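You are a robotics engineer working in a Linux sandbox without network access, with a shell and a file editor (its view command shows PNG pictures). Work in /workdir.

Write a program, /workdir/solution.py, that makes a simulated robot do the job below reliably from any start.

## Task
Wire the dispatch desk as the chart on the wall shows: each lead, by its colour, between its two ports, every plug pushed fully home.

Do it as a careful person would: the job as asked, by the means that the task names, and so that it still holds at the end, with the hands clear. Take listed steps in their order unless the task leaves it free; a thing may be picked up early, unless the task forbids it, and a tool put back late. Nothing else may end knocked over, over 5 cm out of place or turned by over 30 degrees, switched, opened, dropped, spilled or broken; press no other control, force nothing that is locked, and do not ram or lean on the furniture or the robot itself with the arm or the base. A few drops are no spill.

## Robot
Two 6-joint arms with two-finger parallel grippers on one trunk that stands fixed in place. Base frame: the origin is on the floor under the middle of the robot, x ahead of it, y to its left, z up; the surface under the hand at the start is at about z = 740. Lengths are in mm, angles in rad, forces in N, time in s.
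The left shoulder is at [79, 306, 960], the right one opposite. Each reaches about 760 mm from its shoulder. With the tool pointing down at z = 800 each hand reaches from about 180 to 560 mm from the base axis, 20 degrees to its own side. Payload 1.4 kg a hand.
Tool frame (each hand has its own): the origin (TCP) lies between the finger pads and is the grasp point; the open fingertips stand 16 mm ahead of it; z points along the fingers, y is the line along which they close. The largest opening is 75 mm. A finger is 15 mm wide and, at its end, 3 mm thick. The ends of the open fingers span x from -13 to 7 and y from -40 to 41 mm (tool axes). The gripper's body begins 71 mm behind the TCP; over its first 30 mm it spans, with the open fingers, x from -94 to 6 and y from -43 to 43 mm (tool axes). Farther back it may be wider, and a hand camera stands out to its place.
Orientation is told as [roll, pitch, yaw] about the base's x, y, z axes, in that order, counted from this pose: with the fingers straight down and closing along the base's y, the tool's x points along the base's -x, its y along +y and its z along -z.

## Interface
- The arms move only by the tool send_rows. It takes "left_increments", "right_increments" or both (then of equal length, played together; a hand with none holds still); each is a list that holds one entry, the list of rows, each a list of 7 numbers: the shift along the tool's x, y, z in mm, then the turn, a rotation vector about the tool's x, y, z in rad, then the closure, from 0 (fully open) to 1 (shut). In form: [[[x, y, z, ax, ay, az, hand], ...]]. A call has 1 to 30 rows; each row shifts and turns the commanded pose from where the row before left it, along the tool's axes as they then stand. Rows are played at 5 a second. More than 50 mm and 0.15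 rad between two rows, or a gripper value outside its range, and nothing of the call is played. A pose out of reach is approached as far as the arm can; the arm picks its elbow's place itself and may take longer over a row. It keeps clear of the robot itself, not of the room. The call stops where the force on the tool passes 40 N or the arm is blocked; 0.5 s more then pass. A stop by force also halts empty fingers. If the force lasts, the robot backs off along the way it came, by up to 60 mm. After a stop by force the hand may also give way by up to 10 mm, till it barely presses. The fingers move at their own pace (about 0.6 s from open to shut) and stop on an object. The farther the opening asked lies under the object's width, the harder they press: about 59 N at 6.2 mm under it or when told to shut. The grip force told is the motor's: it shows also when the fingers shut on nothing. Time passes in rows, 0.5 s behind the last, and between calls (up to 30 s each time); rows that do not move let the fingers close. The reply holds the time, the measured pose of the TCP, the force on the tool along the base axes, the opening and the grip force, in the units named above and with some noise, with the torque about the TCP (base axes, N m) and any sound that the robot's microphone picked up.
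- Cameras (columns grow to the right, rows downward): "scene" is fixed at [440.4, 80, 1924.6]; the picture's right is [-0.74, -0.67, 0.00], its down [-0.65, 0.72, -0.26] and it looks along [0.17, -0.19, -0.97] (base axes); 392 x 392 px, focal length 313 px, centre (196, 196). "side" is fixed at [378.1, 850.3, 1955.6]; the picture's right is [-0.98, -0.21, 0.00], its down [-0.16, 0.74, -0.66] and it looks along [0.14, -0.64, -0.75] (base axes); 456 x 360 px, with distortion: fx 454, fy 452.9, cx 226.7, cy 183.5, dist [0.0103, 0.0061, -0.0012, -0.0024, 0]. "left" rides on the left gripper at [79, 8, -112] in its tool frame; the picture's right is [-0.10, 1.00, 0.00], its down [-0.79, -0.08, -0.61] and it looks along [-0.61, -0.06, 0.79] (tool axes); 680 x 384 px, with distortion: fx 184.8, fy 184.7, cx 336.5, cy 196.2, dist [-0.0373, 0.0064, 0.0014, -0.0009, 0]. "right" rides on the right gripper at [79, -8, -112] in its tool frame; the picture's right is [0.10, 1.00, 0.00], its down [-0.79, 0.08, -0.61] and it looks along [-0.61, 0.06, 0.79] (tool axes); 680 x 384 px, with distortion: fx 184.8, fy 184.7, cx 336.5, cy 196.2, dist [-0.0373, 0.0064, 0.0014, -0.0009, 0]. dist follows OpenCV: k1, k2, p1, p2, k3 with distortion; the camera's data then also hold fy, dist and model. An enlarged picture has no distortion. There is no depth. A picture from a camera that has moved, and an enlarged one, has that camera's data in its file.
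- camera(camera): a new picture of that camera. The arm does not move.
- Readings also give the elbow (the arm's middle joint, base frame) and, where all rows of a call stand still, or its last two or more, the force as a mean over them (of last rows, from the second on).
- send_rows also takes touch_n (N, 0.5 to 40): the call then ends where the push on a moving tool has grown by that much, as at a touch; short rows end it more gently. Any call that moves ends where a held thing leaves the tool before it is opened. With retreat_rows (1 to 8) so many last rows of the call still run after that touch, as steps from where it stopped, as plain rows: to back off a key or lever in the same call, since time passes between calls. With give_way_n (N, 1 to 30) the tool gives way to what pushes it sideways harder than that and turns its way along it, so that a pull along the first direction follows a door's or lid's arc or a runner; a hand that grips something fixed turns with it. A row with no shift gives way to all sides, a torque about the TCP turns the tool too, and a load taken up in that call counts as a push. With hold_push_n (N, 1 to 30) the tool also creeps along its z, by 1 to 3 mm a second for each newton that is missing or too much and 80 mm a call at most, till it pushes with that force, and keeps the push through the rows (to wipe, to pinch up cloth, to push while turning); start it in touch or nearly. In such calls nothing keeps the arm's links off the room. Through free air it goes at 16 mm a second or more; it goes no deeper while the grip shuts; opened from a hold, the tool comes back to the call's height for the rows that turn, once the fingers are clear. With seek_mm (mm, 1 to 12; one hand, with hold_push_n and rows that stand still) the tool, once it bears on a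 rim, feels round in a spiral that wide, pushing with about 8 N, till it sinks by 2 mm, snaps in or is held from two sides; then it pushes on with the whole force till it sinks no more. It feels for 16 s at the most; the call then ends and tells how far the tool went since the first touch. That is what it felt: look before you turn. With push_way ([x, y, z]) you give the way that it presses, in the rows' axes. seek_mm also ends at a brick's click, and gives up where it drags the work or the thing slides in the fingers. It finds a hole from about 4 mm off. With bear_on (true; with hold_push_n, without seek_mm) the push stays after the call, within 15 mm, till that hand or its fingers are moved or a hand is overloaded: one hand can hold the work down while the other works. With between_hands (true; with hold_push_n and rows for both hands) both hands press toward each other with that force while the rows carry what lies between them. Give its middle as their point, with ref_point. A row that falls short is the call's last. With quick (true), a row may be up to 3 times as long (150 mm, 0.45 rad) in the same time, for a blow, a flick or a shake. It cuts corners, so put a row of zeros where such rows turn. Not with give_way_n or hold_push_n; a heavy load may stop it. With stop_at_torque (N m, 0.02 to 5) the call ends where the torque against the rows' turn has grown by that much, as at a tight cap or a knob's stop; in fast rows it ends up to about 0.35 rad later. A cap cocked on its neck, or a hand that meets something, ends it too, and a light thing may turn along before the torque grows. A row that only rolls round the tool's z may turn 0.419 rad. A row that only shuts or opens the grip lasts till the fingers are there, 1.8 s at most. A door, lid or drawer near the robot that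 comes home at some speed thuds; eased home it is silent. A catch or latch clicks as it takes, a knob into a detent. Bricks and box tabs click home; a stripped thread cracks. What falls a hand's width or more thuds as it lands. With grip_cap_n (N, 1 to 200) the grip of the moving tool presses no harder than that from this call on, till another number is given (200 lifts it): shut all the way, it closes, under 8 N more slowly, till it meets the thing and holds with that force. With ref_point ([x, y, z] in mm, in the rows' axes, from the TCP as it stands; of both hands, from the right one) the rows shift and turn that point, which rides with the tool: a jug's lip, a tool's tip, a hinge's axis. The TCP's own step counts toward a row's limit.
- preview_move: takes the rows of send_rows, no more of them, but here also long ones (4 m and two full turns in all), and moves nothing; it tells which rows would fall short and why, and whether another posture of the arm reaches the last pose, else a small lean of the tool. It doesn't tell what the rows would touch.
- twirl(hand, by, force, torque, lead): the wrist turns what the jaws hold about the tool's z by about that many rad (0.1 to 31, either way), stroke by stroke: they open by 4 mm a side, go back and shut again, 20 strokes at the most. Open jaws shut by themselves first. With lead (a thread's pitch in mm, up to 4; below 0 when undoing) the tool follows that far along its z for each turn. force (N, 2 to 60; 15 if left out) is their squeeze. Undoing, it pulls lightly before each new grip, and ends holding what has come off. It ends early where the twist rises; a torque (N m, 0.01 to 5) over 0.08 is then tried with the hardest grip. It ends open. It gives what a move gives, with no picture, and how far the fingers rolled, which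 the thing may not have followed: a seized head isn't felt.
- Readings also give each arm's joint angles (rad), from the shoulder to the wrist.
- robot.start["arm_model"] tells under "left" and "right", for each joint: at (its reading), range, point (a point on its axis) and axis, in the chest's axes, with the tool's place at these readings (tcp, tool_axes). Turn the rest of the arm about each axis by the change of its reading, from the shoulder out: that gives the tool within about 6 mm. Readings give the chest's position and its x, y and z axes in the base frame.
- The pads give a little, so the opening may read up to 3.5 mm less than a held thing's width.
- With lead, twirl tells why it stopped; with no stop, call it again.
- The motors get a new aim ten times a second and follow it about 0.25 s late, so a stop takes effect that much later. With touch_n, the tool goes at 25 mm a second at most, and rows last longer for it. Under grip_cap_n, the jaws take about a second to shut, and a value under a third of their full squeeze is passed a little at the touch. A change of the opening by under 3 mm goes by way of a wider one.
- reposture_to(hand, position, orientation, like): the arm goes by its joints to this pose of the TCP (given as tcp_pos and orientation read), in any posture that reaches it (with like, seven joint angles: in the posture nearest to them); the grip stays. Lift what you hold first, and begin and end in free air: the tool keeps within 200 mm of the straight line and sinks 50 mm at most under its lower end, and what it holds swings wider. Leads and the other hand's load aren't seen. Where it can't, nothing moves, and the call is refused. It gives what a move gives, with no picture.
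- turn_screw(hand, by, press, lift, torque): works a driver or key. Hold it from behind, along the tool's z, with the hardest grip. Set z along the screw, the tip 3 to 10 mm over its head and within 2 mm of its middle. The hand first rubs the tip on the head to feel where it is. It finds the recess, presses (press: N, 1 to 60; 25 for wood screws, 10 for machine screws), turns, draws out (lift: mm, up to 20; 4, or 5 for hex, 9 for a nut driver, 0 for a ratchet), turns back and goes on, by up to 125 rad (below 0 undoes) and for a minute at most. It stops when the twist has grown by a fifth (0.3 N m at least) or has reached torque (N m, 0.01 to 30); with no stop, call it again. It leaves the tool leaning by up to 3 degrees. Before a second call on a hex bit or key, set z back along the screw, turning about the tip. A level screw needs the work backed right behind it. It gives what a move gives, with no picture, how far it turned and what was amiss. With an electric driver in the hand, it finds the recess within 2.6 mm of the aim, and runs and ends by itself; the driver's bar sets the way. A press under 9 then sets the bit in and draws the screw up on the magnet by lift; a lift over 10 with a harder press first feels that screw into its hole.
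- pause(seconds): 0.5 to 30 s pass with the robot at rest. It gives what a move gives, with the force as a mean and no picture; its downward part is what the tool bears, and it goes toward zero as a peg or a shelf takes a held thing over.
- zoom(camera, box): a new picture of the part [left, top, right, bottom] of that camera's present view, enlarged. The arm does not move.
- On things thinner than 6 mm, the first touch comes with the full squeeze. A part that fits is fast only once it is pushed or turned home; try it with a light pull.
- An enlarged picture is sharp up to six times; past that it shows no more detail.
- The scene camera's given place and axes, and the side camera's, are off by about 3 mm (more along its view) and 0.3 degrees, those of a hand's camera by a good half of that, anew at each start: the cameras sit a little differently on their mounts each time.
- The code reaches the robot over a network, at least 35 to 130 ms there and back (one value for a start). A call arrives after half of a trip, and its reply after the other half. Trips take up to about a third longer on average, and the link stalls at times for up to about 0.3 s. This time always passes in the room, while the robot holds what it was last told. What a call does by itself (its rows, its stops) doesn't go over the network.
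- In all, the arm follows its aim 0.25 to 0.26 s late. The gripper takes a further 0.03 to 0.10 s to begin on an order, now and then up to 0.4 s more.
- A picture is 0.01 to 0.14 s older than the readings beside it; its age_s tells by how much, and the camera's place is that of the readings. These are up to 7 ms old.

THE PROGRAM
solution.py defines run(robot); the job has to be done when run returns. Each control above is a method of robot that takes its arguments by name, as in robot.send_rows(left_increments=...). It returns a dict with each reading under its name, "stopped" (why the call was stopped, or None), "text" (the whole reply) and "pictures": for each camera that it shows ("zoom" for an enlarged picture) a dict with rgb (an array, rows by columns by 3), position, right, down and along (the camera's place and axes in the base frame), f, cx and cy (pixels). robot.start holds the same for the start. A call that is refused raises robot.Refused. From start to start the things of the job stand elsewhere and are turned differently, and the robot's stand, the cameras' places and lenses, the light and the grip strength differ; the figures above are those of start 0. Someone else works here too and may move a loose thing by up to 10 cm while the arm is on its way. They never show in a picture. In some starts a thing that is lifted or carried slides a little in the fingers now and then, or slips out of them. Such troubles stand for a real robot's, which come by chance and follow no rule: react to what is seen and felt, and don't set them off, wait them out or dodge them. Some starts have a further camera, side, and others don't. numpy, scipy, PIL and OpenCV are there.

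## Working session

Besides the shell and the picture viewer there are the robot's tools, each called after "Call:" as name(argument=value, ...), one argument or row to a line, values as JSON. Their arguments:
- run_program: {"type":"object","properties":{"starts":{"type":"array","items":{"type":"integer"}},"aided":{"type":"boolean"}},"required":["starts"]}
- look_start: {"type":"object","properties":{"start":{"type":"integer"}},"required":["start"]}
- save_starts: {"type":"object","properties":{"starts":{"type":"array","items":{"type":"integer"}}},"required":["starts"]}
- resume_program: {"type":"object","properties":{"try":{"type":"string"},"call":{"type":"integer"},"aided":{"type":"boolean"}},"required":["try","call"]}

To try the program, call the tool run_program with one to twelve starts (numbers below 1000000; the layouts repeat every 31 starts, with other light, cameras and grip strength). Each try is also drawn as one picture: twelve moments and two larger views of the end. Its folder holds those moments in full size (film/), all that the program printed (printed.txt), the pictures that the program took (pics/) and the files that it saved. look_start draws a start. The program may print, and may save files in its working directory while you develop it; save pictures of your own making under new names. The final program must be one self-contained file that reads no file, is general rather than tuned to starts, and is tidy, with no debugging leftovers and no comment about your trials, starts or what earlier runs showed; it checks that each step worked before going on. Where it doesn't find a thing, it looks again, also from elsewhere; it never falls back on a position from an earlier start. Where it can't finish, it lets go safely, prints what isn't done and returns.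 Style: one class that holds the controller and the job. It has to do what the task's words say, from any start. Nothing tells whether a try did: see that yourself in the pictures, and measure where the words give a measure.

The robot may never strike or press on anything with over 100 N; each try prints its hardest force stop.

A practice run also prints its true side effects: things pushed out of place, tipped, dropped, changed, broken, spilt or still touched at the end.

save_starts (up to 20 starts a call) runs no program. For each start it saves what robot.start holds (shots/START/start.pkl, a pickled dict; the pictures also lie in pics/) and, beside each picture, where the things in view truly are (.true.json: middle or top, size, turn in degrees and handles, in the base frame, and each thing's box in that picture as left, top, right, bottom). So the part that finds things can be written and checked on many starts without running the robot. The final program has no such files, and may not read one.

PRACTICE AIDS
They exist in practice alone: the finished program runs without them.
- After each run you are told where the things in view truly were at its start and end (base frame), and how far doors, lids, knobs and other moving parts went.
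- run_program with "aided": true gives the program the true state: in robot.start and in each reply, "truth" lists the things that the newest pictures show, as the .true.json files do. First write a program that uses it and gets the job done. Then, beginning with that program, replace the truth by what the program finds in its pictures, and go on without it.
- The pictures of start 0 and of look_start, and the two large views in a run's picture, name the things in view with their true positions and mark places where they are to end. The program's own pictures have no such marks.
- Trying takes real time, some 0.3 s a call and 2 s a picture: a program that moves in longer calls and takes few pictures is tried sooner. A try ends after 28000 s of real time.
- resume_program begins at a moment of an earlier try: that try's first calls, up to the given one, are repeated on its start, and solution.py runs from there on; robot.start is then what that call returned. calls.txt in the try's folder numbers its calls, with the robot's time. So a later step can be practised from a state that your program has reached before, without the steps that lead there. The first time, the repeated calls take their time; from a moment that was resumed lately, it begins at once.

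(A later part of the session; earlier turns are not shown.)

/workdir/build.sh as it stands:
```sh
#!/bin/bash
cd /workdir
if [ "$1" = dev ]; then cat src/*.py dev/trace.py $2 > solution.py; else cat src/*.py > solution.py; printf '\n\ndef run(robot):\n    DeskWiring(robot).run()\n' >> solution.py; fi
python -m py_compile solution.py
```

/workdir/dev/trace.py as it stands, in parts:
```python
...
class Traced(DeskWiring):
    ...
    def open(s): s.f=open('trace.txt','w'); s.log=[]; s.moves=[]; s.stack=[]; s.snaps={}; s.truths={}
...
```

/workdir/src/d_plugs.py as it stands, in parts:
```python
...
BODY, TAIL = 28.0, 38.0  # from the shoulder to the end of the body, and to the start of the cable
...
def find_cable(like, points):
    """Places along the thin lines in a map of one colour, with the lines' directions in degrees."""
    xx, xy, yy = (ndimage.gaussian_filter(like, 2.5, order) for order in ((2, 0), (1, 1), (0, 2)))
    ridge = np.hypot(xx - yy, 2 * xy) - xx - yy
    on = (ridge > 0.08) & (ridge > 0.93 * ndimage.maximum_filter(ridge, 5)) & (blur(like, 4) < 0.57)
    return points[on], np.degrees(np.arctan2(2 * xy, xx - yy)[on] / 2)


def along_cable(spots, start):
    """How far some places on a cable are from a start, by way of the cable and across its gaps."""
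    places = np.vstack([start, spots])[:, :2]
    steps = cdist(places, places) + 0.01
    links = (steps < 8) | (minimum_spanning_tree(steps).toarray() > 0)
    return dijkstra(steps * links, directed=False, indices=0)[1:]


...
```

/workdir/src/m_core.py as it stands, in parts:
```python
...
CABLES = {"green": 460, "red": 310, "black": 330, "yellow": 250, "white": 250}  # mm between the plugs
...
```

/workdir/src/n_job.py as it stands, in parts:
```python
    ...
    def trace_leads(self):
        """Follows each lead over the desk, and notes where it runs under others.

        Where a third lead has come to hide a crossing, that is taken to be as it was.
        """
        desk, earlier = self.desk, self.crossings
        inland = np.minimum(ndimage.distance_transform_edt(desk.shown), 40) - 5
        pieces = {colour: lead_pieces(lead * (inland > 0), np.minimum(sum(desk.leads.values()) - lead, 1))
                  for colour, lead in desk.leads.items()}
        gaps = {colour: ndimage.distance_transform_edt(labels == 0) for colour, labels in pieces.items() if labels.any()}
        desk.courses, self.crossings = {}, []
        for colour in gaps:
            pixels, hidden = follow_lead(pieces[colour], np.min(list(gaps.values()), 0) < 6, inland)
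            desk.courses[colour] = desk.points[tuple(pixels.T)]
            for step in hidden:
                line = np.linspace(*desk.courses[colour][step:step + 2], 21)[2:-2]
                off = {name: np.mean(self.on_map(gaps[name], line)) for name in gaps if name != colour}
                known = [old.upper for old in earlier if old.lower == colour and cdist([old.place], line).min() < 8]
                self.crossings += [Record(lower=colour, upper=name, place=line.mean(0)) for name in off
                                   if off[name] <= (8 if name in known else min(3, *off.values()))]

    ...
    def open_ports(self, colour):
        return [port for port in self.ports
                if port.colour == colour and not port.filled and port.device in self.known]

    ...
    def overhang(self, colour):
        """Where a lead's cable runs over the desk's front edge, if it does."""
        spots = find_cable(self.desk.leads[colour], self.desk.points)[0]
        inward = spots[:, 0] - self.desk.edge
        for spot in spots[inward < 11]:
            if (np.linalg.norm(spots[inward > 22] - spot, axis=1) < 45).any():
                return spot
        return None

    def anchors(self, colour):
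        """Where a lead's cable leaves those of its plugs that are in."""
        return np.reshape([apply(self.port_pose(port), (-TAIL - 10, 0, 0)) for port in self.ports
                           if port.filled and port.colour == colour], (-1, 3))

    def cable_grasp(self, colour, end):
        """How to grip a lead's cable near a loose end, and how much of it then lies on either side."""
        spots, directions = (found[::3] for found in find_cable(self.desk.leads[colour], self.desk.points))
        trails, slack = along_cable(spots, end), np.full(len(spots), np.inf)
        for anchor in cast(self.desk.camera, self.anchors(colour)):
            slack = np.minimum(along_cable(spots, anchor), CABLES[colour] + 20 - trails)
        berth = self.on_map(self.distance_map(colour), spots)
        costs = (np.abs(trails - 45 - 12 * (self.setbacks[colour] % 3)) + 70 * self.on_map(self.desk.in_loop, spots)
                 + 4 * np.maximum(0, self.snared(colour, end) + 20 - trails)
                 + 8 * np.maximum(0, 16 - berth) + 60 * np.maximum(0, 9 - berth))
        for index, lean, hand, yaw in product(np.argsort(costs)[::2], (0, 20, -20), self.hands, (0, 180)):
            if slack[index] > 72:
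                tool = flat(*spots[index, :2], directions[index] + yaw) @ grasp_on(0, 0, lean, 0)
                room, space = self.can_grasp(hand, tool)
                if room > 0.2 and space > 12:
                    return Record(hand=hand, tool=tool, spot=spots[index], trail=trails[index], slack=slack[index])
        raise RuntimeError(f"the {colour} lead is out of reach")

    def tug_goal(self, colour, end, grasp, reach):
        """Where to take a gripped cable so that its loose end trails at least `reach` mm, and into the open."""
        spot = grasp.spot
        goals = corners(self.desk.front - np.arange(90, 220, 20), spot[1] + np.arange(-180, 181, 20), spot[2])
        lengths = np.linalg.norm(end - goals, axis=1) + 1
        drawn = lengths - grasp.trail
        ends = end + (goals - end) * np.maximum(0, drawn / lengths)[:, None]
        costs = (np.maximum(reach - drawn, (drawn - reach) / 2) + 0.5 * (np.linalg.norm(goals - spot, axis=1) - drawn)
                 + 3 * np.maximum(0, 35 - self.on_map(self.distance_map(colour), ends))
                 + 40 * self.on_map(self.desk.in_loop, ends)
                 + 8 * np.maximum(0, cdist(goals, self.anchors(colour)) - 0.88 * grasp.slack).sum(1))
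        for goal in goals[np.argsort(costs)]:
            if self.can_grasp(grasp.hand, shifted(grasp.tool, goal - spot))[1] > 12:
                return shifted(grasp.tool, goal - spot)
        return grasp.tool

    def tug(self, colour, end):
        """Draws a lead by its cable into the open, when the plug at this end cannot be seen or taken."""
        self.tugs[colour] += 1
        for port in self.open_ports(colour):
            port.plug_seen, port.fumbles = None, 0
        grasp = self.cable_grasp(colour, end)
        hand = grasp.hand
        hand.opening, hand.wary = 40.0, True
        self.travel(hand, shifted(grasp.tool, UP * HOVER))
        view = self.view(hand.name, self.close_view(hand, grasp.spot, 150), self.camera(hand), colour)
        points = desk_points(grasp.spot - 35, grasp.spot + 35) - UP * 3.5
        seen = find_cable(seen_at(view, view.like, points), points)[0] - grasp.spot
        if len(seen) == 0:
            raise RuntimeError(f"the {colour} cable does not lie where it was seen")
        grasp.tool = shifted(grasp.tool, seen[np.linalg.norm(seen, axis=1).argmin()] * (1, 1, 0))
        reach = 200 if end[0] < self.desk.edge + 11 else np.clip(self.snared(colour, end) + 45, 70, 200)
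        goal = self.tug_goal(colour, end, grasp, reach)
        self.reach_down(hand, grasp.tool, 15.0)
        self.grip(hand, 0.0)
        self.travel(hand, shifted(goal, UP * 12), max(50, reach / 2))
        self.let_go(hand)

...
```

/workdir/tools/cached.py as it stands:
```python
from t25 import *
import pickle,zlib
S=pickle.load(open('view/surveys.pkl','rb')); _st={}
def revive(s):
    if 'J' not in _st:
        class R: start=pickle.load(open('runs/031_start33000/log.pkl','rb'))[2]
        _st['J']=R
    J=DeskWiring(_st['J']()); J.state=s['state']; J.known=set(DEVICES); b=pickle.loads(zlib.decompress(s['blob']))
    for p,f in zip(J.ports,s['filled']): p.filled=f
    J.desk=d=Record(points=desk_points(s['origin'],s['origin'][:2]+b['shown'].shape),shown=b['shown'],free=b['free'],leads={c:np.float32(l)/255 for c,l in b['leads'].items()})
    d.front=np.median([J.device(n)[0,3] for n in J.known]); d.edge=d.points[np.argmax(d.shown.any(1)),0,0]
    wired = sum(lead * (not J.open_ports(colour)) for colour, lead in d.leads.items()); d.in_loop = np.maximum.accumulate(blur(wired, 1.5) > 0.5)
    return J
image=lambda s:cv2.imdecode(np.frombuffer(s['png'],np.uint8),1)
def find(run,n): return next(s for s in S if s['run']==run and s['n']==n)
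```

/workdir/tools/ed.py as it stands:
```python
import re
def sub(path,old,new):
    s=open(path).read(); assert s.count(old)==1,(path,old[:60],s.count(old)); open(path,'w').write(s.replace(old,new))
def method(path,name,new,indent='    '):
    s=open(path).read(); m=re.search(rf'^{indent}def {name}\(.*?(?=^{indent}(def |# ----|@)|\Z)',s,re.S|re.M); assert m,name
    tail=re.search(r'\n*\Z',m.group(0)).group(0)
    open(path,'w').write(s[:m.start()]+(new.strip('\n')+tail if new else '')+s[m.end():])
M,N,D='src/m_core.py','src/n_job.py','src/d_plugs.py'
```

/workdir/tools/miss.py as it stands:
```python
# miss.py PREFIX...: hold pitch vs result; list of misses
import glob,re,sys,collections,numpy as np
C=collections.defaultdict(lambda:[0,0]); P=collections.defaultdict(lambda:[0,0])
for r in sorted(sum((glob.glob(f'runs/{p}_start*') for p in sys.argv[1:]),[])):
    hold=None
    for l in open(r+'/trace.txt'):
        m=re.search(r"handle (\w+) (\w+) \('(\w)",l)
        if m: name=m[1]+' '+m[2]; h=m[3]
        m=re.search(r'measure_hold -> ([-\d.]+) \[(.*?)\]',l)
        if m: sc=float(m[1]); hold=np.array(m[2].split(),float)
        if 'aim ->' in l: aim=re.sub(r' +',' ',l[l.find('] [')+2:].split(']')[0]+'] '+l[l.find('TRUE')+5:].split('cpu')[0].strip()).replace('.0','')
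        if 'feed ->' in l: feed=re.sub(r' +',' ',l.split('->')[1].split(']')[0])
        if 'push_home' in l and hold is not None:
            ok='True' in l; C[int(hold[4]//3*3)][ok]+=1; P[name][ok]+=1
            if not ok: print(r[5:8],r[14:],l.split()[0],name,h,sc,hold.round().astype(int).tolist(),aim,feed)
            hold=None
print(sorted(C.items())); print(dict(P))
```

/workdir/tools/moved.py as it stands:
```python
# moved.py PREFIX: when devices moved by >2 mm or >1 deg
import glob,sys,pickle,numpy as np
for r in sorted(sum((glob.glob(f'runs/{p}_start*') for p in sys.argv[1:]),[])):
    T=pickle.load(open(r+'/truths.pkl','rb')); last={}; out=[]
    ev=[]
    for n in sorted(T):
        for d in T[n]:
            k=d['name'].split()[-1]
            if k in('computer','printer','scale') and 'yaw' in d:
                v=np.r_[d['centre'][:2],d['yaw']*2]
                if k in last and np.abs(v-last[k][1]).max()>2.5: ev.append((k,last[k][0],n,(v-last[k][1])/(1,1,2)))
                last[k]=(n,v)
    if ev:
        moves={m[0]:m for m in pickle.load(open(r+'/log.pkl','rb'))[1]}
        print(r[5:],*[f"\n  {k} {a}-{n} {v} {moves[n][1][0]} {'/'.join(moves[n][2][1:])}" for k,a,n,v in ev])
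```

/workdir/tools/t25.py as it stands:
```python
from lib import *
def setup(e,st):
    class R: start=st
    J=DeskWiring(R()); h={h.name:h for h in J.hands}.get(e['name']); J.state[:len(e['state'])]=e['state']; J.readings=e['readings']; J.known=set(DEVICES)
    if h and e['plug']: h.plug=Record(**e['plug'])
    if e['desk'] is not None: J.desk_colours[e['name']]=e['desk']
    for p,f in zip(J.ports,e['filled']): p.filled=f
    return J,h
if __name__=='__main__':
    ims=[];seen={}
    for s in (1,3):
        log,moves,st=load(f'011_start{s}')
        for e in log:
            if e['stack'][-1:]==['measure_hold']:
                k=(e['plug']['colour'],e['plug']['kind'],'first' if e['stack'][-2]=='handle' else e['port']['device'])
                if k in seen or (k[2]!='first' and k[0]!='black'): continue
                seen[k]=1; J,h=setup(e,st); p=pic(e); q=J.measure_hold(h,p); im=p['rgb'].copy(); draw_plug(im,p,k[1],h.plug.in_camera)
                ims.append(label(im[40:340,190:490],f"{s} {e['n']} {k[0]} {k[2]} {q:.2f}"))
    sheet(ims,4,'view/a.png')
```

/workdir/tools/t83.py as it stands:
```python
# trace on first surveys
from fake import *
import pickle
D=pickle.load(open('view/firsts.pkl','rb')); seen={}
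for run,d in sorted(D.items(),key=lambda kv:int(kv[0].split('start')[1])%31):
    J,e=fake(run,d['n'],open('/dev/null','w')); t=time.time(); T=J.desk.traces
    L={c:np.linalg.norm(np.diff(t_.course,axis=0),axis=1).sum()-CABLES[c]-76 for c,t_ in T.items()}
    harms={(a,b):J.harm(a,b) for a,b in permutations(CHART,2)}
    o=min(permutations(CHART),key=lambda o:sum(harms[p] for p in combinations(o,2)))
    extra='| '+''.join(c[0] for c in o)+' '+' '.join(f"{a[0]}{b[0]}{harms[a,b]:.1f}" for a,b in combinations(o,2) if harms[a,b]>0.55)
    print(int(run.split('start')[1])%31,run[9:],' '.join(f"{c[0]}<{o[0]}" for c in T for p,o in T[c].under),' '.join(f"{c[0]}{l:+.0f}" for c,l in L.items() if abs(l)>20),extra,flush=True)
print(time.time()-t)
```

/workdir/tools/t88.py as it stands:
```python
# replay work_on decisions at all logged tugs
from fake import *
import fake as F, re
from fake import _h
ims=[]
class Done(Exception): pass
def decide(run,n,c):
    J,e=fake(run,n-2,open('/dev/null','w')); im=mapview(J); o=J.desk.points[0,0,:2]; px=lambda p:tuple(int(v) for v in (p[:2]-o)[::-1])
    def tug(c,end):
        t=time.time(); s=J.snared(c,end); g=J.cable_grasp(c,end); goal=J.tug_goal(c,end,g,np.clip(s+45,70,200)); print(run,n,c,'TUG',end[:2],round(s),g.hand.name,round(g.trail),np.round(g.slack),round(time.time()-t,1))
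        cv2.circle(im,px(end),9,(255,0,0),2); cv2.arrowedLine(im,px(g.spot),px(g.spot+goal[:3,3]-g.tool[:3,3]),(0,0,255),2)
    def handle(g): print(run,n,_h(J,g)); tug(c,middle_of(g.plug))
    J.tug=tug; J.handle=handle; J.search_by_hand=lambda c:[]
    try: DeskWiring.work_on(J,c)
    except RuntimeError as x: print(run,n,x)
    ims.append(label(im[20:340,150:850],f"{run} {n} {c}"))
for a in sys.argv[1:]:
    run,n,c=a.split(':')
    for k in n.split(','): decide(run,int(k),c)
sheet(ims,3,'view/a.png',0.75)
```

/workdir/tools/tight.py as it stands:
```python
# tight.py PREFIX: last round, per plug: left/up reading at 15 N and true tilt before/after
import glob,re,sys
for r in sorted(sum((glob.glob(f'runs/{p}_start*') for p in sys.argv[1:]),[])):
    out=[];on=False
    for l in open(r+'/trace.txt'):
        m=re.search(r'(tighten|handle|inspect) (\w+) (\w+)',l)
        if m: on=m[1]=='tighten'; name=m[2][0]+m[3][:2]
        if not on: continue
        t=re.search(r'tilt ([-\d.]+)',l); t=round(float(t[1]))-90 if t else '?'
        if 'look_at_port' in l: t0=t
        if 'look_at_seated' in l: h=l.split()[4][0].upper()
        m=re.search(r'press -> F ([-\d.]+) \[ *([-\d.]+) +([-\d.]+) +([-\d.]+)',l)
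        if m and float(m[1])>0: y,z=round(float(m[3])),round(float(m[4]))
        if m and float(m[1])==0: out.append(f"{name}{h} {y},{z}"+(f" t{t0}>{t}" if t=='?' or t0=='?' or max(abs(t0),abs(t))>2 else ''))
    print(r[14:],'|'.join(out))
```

View /workdir/view/a.png

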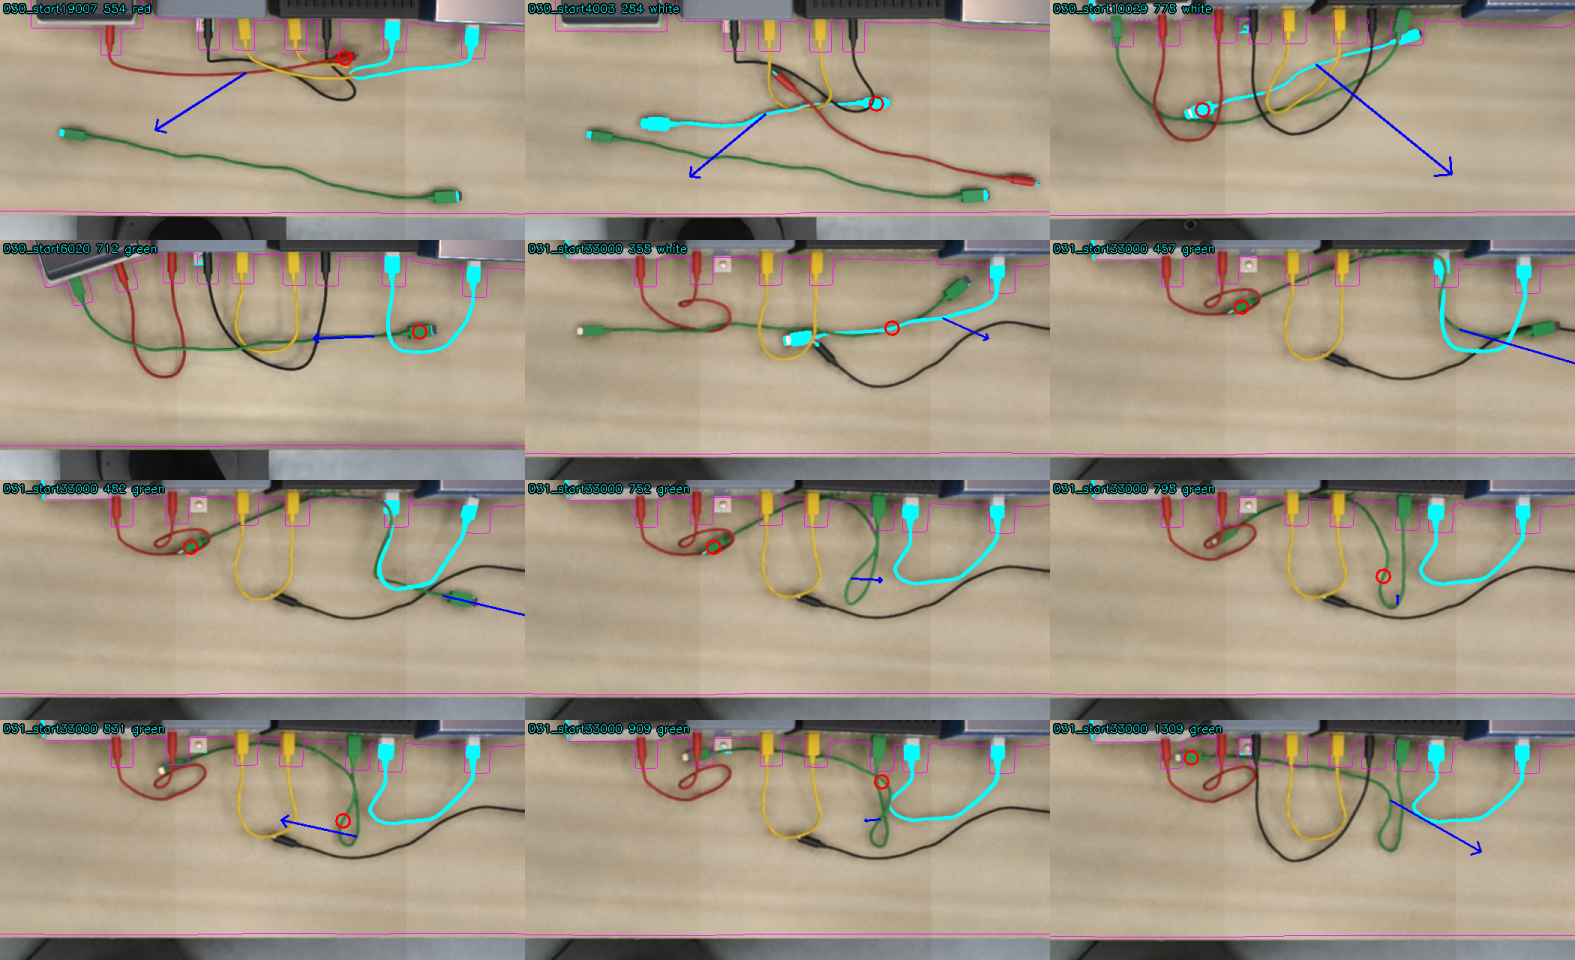

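```bash
cd /workdir && python - <<'EOF'
exec(open('tools/ed.py').read())
sub(N,'''        desk.courses, self.crossings = {}, []
        for colour in gaps:
''','''        desk.cables = {colour: [found[::3] for found in find_cable(desk.leads[colour] * (gap < 4), desk.points)]
                       for colour, gap in gaps.items()}
        desk.courses, self.crossings = {}, []
        for colour in gaps:
''')
sub(N,'''    def cable_grasp(self, colour, end):''','''    def cable(self, colour):
        """Places along a lead's cable in the last survey, and its directions there."""
        if colour not in self.desk.cables or len(self.desk.cables[colour][0]) == 0:
            raise RuntimeError(f"the {colour} cable is nowhere on the desk")
        return self.desk.cables[colour]

    def far_end(self, colour):
        """Where a lead's cable is last seen, going from the plug that is in or else from either end."""
        spots = self.cable(colour)[0]
        start = next(iter(self.anchors(colour)), self.desk.courses[colour][-(self.setbacks[colour] % 2)])
        lengths = along_cable(spots, start)
        return spots[np.argmax(lengths * (lengths < CABLES[colour] + TAIL))]

    def cable_grasp(self, colour, end):''')
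sub(N,"spots, directions = (found[::3] for found in find_cable(self.desk.leads[colour], self.desk.points))","spots, directions = self.cable(colour)")
sub(N,"slack = np.minimum(along_cable(spots, anchor), CABLES[colour] + 20 - trails)","slack = np.minimum(along_cable(spots, anchor) + 30 * self.tugs[colour], CABLES[colour] + 20 - trails)")
sub(N,'''        """How to grip a lead's cable near a loose end, and how much of it then lies on either side."""
''','''        """How to grip a lead's cable near a loose end, and how much of it then lies on either side.

        A cable that touches itself looks shorter than it is, so each further tug counts on more slack.
        """
''')
sub(N,'''        self.tugs[colour] += 1
        for port in self.open_ports(colour):
            port.plug_seen, port.fumbles = None, 0
        grasp = self.cable_grasp(colour, end)
''','''        self.tugs[colour] += 1
        for port in self.open_ports(colour):
            port.plug_seen, port.fumbles = None, 0
        grasp = self.cable_grasp(colour, end)
''')
sub(N,"+ 30 * self.tugs[colour], CABLES","+ 30 * (self.tugs[colour] - 1), CABLES")
sub(N,'''        spots = find_cable(self.desk.leads[colour], self.desk.points)[0]
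        if len(spots) == 0:
            raise RuntimeError(f"the {colour} lead is nowhere on the desk")
        return self.tug(colour, spots[len(spots) * (self.setbacks[colour] % 4) // 4])
''','''        return self.tug(colour, self.far_end(colour))
''')
sub('tools/t88.py',"t=time.time(); s=J.snared","t=time.time(); J.tugs[c]+=1; s=J.snared")
EOF
./build.sh dev
python - <<'EOF' > /tmp/tugs.txt
import re,glob
out=[]
for f in sorted(glob.glob('/workdir/runs/0[23][801]_*/trace.txt')):
    run=f.split('/')[-2]
    if run[:3] not in('028','030','031'): continue
    n=None; k={}
    for l in open(f):
        m=re.match(r'\[(\d+) \d+\]\s+(\w+) (\S+)',l)
        if not m: continue
        if m[2]=='survey': n=m[1]
        if m[2]=='tug': k.setdefault(m[3],[]).append(n)
    for c,v in k.items(): out.append(f"{run}:{','.join(v[:2] if run[-5:]!='33000' or c!='green' else ['798','831','1058','1214'])}:{c}")
print(' '.join(out))
EOF
cat /tmp/tugs.txt; sed -i "s/sheet(ims,3,'view\/a.png',0.75)/sheet(ims,4,'view\/a.png',0.62)/" tools/t88.py; python tools/t88.py $(cat /tmp/tugs.txt) | cut -c1-120
```

```text
028_start15003:228:yellow 028_start18006:236:black 028_start18006:479:yellow 028_start18006:753,1044:green 028_start19007:867:white 030_start10029:531:red 030_start10029:875,997:white 030_start18006:323:black 030_start19007:739,872:red 030_start19007:1522:yellow 030_start25013:344,531:green 030_start27015:281,306:yellow 030_start4003:418,602:white 030_start4003:995:red 030_start6020:240:black 030_start6020:619,823:green 031_start33000:358:white 031_start33000:798,831,1058,1214:green 031_start34002:594:black 031_start35008:531:red 031_start39020:660:red
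028_start15003 228 yellow TUG [ 318.5 -191.8] 0 right 58 198.0 0.0
028_start18006 236 black TUG [321.5 165.6] 0 left 96 241.0 0.1
028_start18006 479 yellow TUG [325.8  75.5] 0 left 58 195.0 0.0
028_start18006 753 green TUG [413. 178.] 0 left 59 392.0 0.0
028_start18006 1044 ('green', 'printer', ('left', 40.0, 0, 19.0, 0), 6.0, '', 14, array([352., -89.]), -109)
028_start18006 1044 green TUG [352.1 -88.9] 0 left 59 140.0 0.0
028_start19007 867 white TUG [ 406.4 -111.1] 11 right 57 213.0 0.1
030_start10029 531 red TUG [ 427. -139.] 39 right 108 222.0 0.0
030_start10029 875 white TUG [ 495.7 -226.4] 0 right 140 inf 0.1
030_start10029 997 white TUG [390.7 -99.7] 18 right 57 213.0 0.0
030_start18006 323 black TUG [329.3 185.4] 13 left 100 237.0 0.0
030_start19007 739 ('red', 'power', ('left', 40.0, 0, 19.0, 0), 10.0, '', 0, array([390.,   7.]), -94)
030_start19007 739 red TUG [390.1   6.7] 0 right 56 253.0 0.1
030_start19007 872 ('red', 'power', ('left', 40.0, 0, 19.0, 0), 10.0, '', 0, array([396.,  20.]), -105)
030_start19007 872 red TUG [396.  20.] 0 right 57 227.0 0.1
030_start19007 1522 yellow TUG [341.8 -28.7] 0 right 57 205.0 0.1
030_start25013 344 green TUG [ 309.4 -230.9] 0 right 57 416.0 0.1
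030_start25013 531 green TUG [ 251. -258.] 0 right 34 inf 0.0
030_start27015 281 yellow TUG [301.7  19.8] 0 right 149 118.0 0.0
030_start27015 306 yellow TUG [315. -41.] 0 left 90 98.0 0.0
030_start4003 418 ('white', 'scale', ('right', 46.0, 0, 23, 0), 6.0, 'CROWDED', 153, array([ 452., -230.]), -55)
030_start4003 418 white TUG [ 451.7 -229.7] 0 right 63 74.0 0.1
030_start4003 602 ('white', 'scale', ('right', 40.0, 0, 23, 0), 10.0, '', 73, array([ 465., -223.]), -14)
030_start4003 602 white TUG [ 464.9 -222.7] 0 right 71 74.0 0.1
030_start4003 995 red TUG [423.3 -76.2] 0 right 96 225.0 0.1
030_start6020 240 black TUG [324.8  52.7] 0 left 37 307.0 0.0
030_start6020 619 ('green', 'printer', ('right', 40.0, 0, 19.0, -14), 10.0, '', 185, array([395.,  36.]), 95)
030_start6020 619 green TUG [395.1  35.8] 0 right 448 inf 1.0
030_start6020 823 ('green', 'computer', ('right', 40.0, 0, 19.0, 0), 6.0, '', 5, array([ 348., -176.]), 70)
030_start6020 823 green TUG [ 348.  -176.2] 0 right 65 393.0 0.1
031_start33000 358 white TUG [407. -88.] 0 right 107 163.0 0.0
031_start33000 798 green TUG [ 499. -118.] 0 right 100 165.0 0.1
031_start33000 831 green TUG [473.  57.] 0 right 317 75.0 0.1
031_start33000 1058 ('green', 'printer', ('right', 46.0, 180, 7, 0), 10.0, '', 233, array([ 451., -182.]), -164)
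031_start33000 1058 green TUG [ 450.5 -182.2] 0 right 58 78.0 0.1
031_start33000 1214 green TUG [487.   6.] 0 right 229 88.0 0.1
031_start34002 594 black TUG [330.4 210.5] 36 left 119 225.0 0.1
031_start35008 531 red TUG [355. -33.] 0 left 153 151.0 0.1
031_start39020 660 red TUG [395.7 -89.3] 119 left 229 93.0 0.1
```

View /workdir/view/a.png

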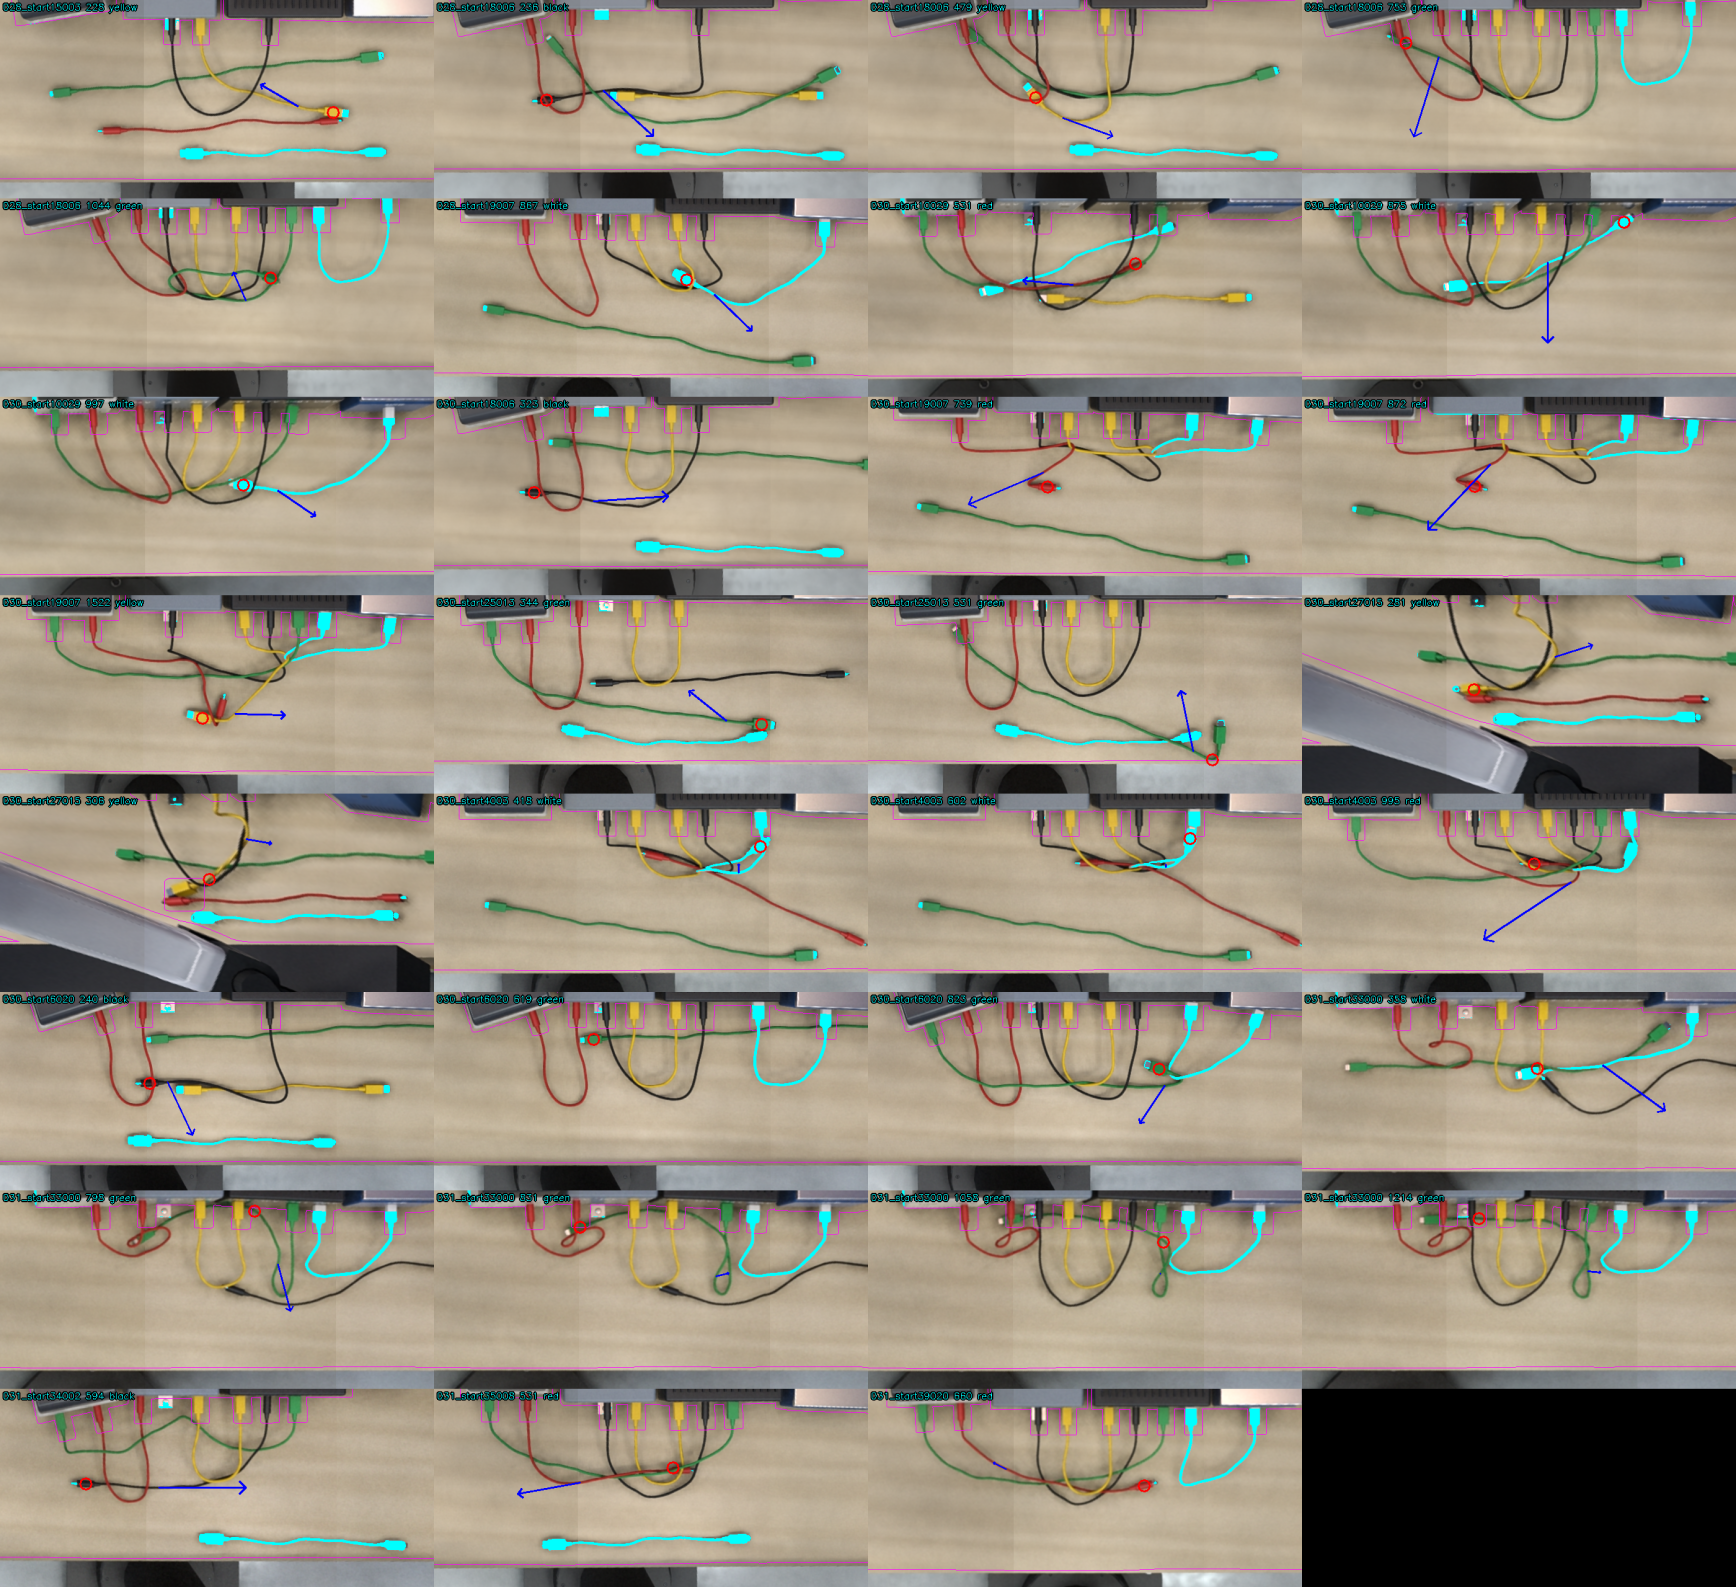

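```bash
cd /workdir && python - <<'EOF'
exec(open('tools/ed.py').read())
sub(N,"np.maximum(reach - drawn, (drawn - reach) / 2) + 0.5","np.maximum(2 * (reach - drawn), (drawn - reach) / 2)\n                 + 0.5")
EOF
./build.sh dev; python tools/tight.py 031 | cut -c1-220; python tools/moved.py 031 | cut -c1-200; python tools/miss.py 031 | cut -c1-200 | tail -20;  python tools/story.py 031_start31998 031_start37010 031_start39020 | grep '!!' | cut -c1-300
```

```text
29981 gprL 3,1|rprL 2,0|rpoL 3,-2|bpoL 4,-2 t0>3|ypoR -3,0|ycoR -2,-2|bcoR -2,-1|gcoR -2,-2|wcoR -1,1|wscR 0,0
31004 gprL 3,0|rprL 3,-3|rpoL 3,-2|bpoL 3,-2 t1>3|ypoR -3,0|ycoR -2,0|bcoR -2,-2|gcoR -1,0|wcoR -1,2|wscR 0,-1
31998 gprL 1,-2|rprL 2,-4|rpoL 2,0|bpoL 3,-2|ypoR -5,-1|ycoR -4,-1|bcoR -3,-3|gcoR -2,0|wcoR -1,1|wscR 1,-1
33000 
34002 gprL 2,1|rprL 2,-2|rpoL 2,-3|bpoL 3,-1|ypoL 3,-3|ycoR -3,1|bcoR -2,-4|gcoR -2,-2|wcoR -1,-2|wscR -1,1
35008 gprL 2,0|rprL 3,1|rpoL 4,0|bpoL 4,-1 t2>3|ypoL 6,-4|ycoR -4,-4|bcoR -3,0|gcoR -2,0|wcoR -2,-1|wscR -1,2
36005 gprL 2,-1|rprL 2,-1|rpoL 3,-3|bpoL 3,0|ypoR -4,-2|ycoR -2,-1|bcoR -2,1|gcoR -1,1|wcoR 0,0|wscR 0,-2
37010 gprL 3,1|rprL 2,0|rpoL 4,-2|bpoL 4,-2|ypoR -4,-3|ycoR -3,-1|bcoR -3,-1|gcoR -1,0|wcoR -1,-1|wscR 2,0
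37986 gprL 0,-1|rprL 1,-1|rpoL 2,-2|bpoL 2,-3|ypoL 2,0|ycoL 3,1|bcoR -2,-4|gcoR -1,0|wcoR -1,-2|wscR -1,1
39020 gprL 1,0|rprL 1,-1|rpoL 2,-1|bpoL 3,0 t3>3|ypoL 4,-5|ycoR -3,-1|bcoR -3,0|gcoR -2,0|wcoR -2,0|wscR 0,2
40003 gprL -2,1|rprL 1,1|rpoL 2,1|bpoL 3,-1|ypoL 3,-2|ycoL 3,0|bcoL 4,-5|gcoR -3,1|wcoR -2,-1|wscR -1,-1
41003 gprL 1,-1|rprL 1,1|rpoL 2,-2|bpoL 3,-1|ypoR -5,0|ycoR -4,-2|bcoR -3,0|gcoR -3,-1|wcoR -1,-1|wscR 2,0
031_start33000 
  computer 495-496 [-3.  3. -2.] r tug/travel
031 29981 [379 white scale r 1.59 [26, 0, -11, -6, 2, -1] [-3.4 -0.2 1.8] [480, -319, 782] yaw -1 tilt 91  [-3.5 -0.9 0.2
031 31998 [441 black power r 0.84 [26, 0, -10, 0, 7, 1] [-1.7 0.4 1.6] [446, 26, 780] yaw 0 tilt 98  [ 0.1 -0.7 -1. 
031 31998 [472 black power r 0.63 [26, 0, -10, 0, 7, 1] [-3. 0.3 1.3] [445, 25, 780] yaw 0 tilt 100  [ 0.1 -0.1 -2. 
031 31998 [501 black power r 0.62 [26, 0, -10, 0, 7, 1] [-2.6 0.4 -1.2] [445, 26, 778] yaw 1 tilt 105  [ 0.1 0.4 -3. 
031 34002 [380 green computer l 1.59 [26, 0, -13, 0, 1, 1] [-4. 1. 2.4] [437, -121, 783] yaw -2 tilt 91  [ 6. -1.6 -2.7
031 37010 [752 white computer r 1.93 [25, 0, -8, 0, -11, -1] [-5.1 0.4 3. ] [486, -215, 783] yaw 2 tilt 82  [ 5.7 -0.3 -4.4
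[(-12, [1, 0]), (-3, [0, 45]), (0, [2, 69]), (3, [0, 4]), (6, [3, 2]), (9, [0, 1])]
{'black power': [3, 12], 'black computer': [0, 12], 'red printer': [0, 12], 'red power': [0, 12], 'white scale': [1, 13], 'white computer': [1, 13], 'yellow power': [0, 12], 'yellow computer': [0, 12]
383/532 black power R 40 0 19 0 10 0 326 3 103: h.82 d-1.2 w10.2 m1.0. m0.5. m0.8 MISS m0.6. m0.5. m0.6. MISS m0.8. m0.6. m0.6. MISS LAY 281 -50 746 100 0 0 r 97  d7.8 !!the black plug did not go into the po
683/844 white computer R 40 0 19 0 10 0 309 -129 114: h.84 d0.8 w15.8 m1.3. m1.3. m1.8. m1.8.. m1.9. MISS m1.8 LAY 336 -168 745 100 0 0 r 83  d12.8 !!the white plug has tipped in the fing
660/827 tug red 395.7 -89.3 745.: d2.2 w2.7 !!something held the left arm back
```

```bash
cd /workdir && cat tools/tight.py; cat tools/gaps.py; python tools/gaps.py 031 | cut -c1-200; grep -A12 "tighten black power" runs/031_start31004/trace.txt | cut -c1-200
```

```text
# tight.py PREFIX: last round, per plug: left/up reading at 15 N and true tilt before/after
import glob,re,sys
for r in sorted(sum((glob.glob(f'runs/{p}_start*') for p in sys.argv[1:]),[])):
    out=[];on=False
    for l in open(r+'/trace.txt'):
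        m=re.search(r'(tighten|handle|inspect) (\w+) (\w+)',l)
        if m: on=m[1]=='tighten'; name=m[2][0]+m[3][:2]
        if not on: continue
        t=re.search(r'tilt ([-\d.]+)',l); t=round(float(t[1]))-90 if t else '?'
        if 'look_at_port' in l: t0=t
        if 'look_at_seated' in l: h=l.split()[4][0].upper()
        m=re.search(r'press -> F ([-\d.]+) \[ *([-\d.]+) +([-\d.]+) +([-\d.]+)',l)
        if m and float(m[1])>0: y,z=round(float(m[3])),round(float(m[4]))
        if m and float(m[1])==0: out.append(f"{name}{h} {y},{z}"+(f" t{t0}>{t}" if t=='?' or t0=='?' or max(abs(t0),abs(t))>2 else ''))
    print(r[14:],'|'.join(out))
# gaps.py PREFIX... : true gap (mm short of home) before snap, after snap and at the end, for power/computer ports
import glob,re,sys,pickle,collections,numpy as np
tip={'red':9.5,'black':9.5,'yellow':13,'green':9,'white':9}
B=collections.defaultdict(list); A=collections.defaultdict(list); Z=collections.defaultdict(list); D=[]
for r in sorted(sum((glob.glob(f'runs/{p}_start*') for p in sys.argv[1:]),[])):
    T=pickle.load(open(r+'/truths.pkl','rb')); end=T[max(T)]
    cx=[d['centre'][0] for t in T.values() for d in t if 'computer' in d['name']]; face=470 if cx[0]<570 else 520
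    snap=False; last=None
    for l in open(r+'/trace.txt'):
        m=re.search(r'(?:handle|inspect|tighten) (\w+) (\w+)',l)
        if m: c,dev=m.groups()
        if 'heard: snap' in l: snap=True; before=last
        m=re.search(r'press -> F ([-\d.]+).*TRUE \[([-\d.]+), ([-\d.]+)',l)
        if m and dev in('power','computer'):
            d=re.search(r'dev \[([-\d.]+)',l); f=float(d[1])-75 if d and dev=='computer' else face
            last=f-(38-tip[c])/2-float(m[2])
            if snap and float(m[1])==0:
                B[tip[c]].append(before); A[tip[c]].append(last)
                e=[p for p in end if p['name']==c+' plug' and abs(p['centre'][1]-float(m[3]))<8]
                if e:
                    g=(cx[-1]-75 if dev=='computer' else face)-(38-tip[c])/2-e[0]['centre'][0]; Z[tip[c]].append(g)
                    if g>1 or (before or 9)<2: D.append((r[5:],l.split()[0],c,dev,before,last,g))
        if 'push_home' in l: snap=False
for n,X in (('before',B),('after',A),('end',Z)):
    for k,v in X.items(): print(n,k,sorted(collections.Counter(v).items(),key=lambda x:x[0] or 0))
print(D)
before 9.5 [(2.75, 1), (3.75, 23), (4.75, 12)]
before 9 [(1.5, 1), (2.5, 2), (3.5, 6), (4.5, 15), (6.5, 1)]
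before 13 [(1.5, 1), (2.5, 1), (4.5, 22)]
after 9.5 [(-0.25, 35), (0.75, 1)]
after 9 [(-0.5, 7), (0.5, 12), (1.5, 5), (3.5, 1)]
after 13 [(0.5, 21), (1.5, 3)]
end 9.5 [(-1.25, 1), (-0.25, 32), (0.75, 2), (1.75, 1)]
end 9 [(-0.5, 21), (0.5, 1), (3.5, 3)]
end 13 [(-2.5, 1), (-0.5, 14), (0.5, 9)]
[('031_start33000', '[201', 'red', 'power', 3.75, -0.25, 1.75), ('031_start33000', '[446', 'white', 'computer', 4.5, 1.5, 3.5), ('031_start33000', '[679', 'white', 'computer', 6.5, 3.5, 3.5), ('031_st
[825 1029]  tighten black power
[827 1031]     track -> ['power'] 
[827 1031]    look_at_port -> True  [515.7  19.7  -0.3] TRUE [506.0, 25.0, 780.0] yaw 0.0 tilt 91  
[827 1031]   look_at_seated -> left [1. 0. 0. 0. 0. 0.] 
[828 1033]    grip -> 24.0 23.5 z 109.2 [-0.3, -0.1, 0.1] 
[832 1038]    grip -> 0.0 10.6 z 34.0 [-1.7, 0.1, 1.2] 
[833 1039]    press -> F 9.0 [13.6  1.5  0.5] [ 0.1 -0.5  0.3] [-9.4, 0.1, 5.2] TRUE [506.0, 24.0, 779.0] yaw 2.0 tilt 92  
[834 1040]    press -> F 15.0 [14.3  3.2 -1.4] [ 0.5 -0.3  0.1] [-17.2, 0.3, 11.5] TRUE [506.0, 25.0, 779.0] yaw 1.0 tilt 93  
[835 1041]    press -> F 15.0 [14.3  3.2 -1.5] [ 0.3 -0.2  0. ] [-14.8, -0.8, 10.8] TRUE [506.0, 25.0, 779.0] yaw 0.0 tilt 93  
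[836 1041]    press -> F 15.0 [14.2  3.3 -1.6] [ 0.4 -0.2  0.1] [-15.0, 0.2, 10.4] TRUE [506.0, 25.0, 779.0] yaw 0.0 tilt 93  
[837 1042]    press -> F 0.0 [12.   0.6 -0.6] [ 0.4  0.3 -0.5] [0.7, 0.2, 0.0] TRUE [505.0, 25.0, 779.0] yaw 0.0 tilt 93  
[838 1044]     grip -> 22.6 22.6 z 34.2 [0.0, -0.1, 0.4] 
[839 1045]  tighten yellow power
```

```bash
cd /workdir && cp -r src old/src032
sed -i 's/T=J.desk.traces/T=J.desk.courses/; s/t_.course/t_/; s/for c in T for p,o in T\[c\].under/for c,o in [(x.lower,x.upper) for x in J.crossings]/' tools/t83.py; python tools/t83.py | awk '!s[$1]++' | cut -c1-90
python - <<'EOF'
L=[16,16,16,6,26,2,20,8,10,25,12,29]
print([ (42000+1000*i)//31*31+l for i,l in enumerate(L)])
EOF
```

```text
0 0 r<b w<b  | ygbrw 
1 1024 r<w  | ybgwr 
2 2017  g-429 b-179 | ygbrw yg1.5
3 3010   | ybgrw 
4 4 y<w w<r  | brwyg br1.0 by1.0 rw2.5 wy1.3
5 5   | ygbrw 
6 6 g<r  | rygbw rg1.2 yb0.8 gb0.7
7 7   | ybgrw 
8 8 g<b  | bygrw 
9 9 r<y r<b b<y  | ybgrw yr2.2 br1.0 gr1.0
10 10 g<b  | bgyrw by1.0
11 11 r<w w<r  | ybgrw rw2.7
12 12 g<y  | ygbwr 
13 13 g<b  | bygrw by1.0 bg1.5
14 14 g<b g<b r<b y<b w<b  | bygrw by1.1
15 15   | ygbrw gb1.0 gr0.7
16 16 g<r r<g w<g  | rgwyb rg2.5 rw2.0 gw2.2 gy0.9 gb0.6 wy0.9 wb1.1
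17 17   | ybgrw 
18 18   | ybgrw 
19 19   | ygbrw 
20 20 g<b g<y  | ybgrw 
21 21 r<w b<g  | gybwr gb1.7
22 22 g<b g<y r<w w<r  | ybgwr wr2.7
23 23 b<y  | gybrw 
24 24 w<r  | ybgrw 
25 25 y<r  | rgywb 
26 26   | rybgw rb2.0 rg1.0
27 27   | ybrgw 
28 28   | bygrw by1.0
29 29 g<b  | ybgrw bg0.9
30 30   | bygrw by1.0
0.010569095611572266
[41990, 43013, 44005, 44987, 45999, 46998, 48008, 48988, 49982, 51020, 51999, 53008]
```

```bash
cd /workdir && ls && wc -l solution.py && diff -r src old/src032 && echo same
```

```text
__pycache__
build.sh
cache
dev
holds.pkl
old
pics
runs
shots
solution.py
src
start0
tools
view
2383 solution.py
same
```

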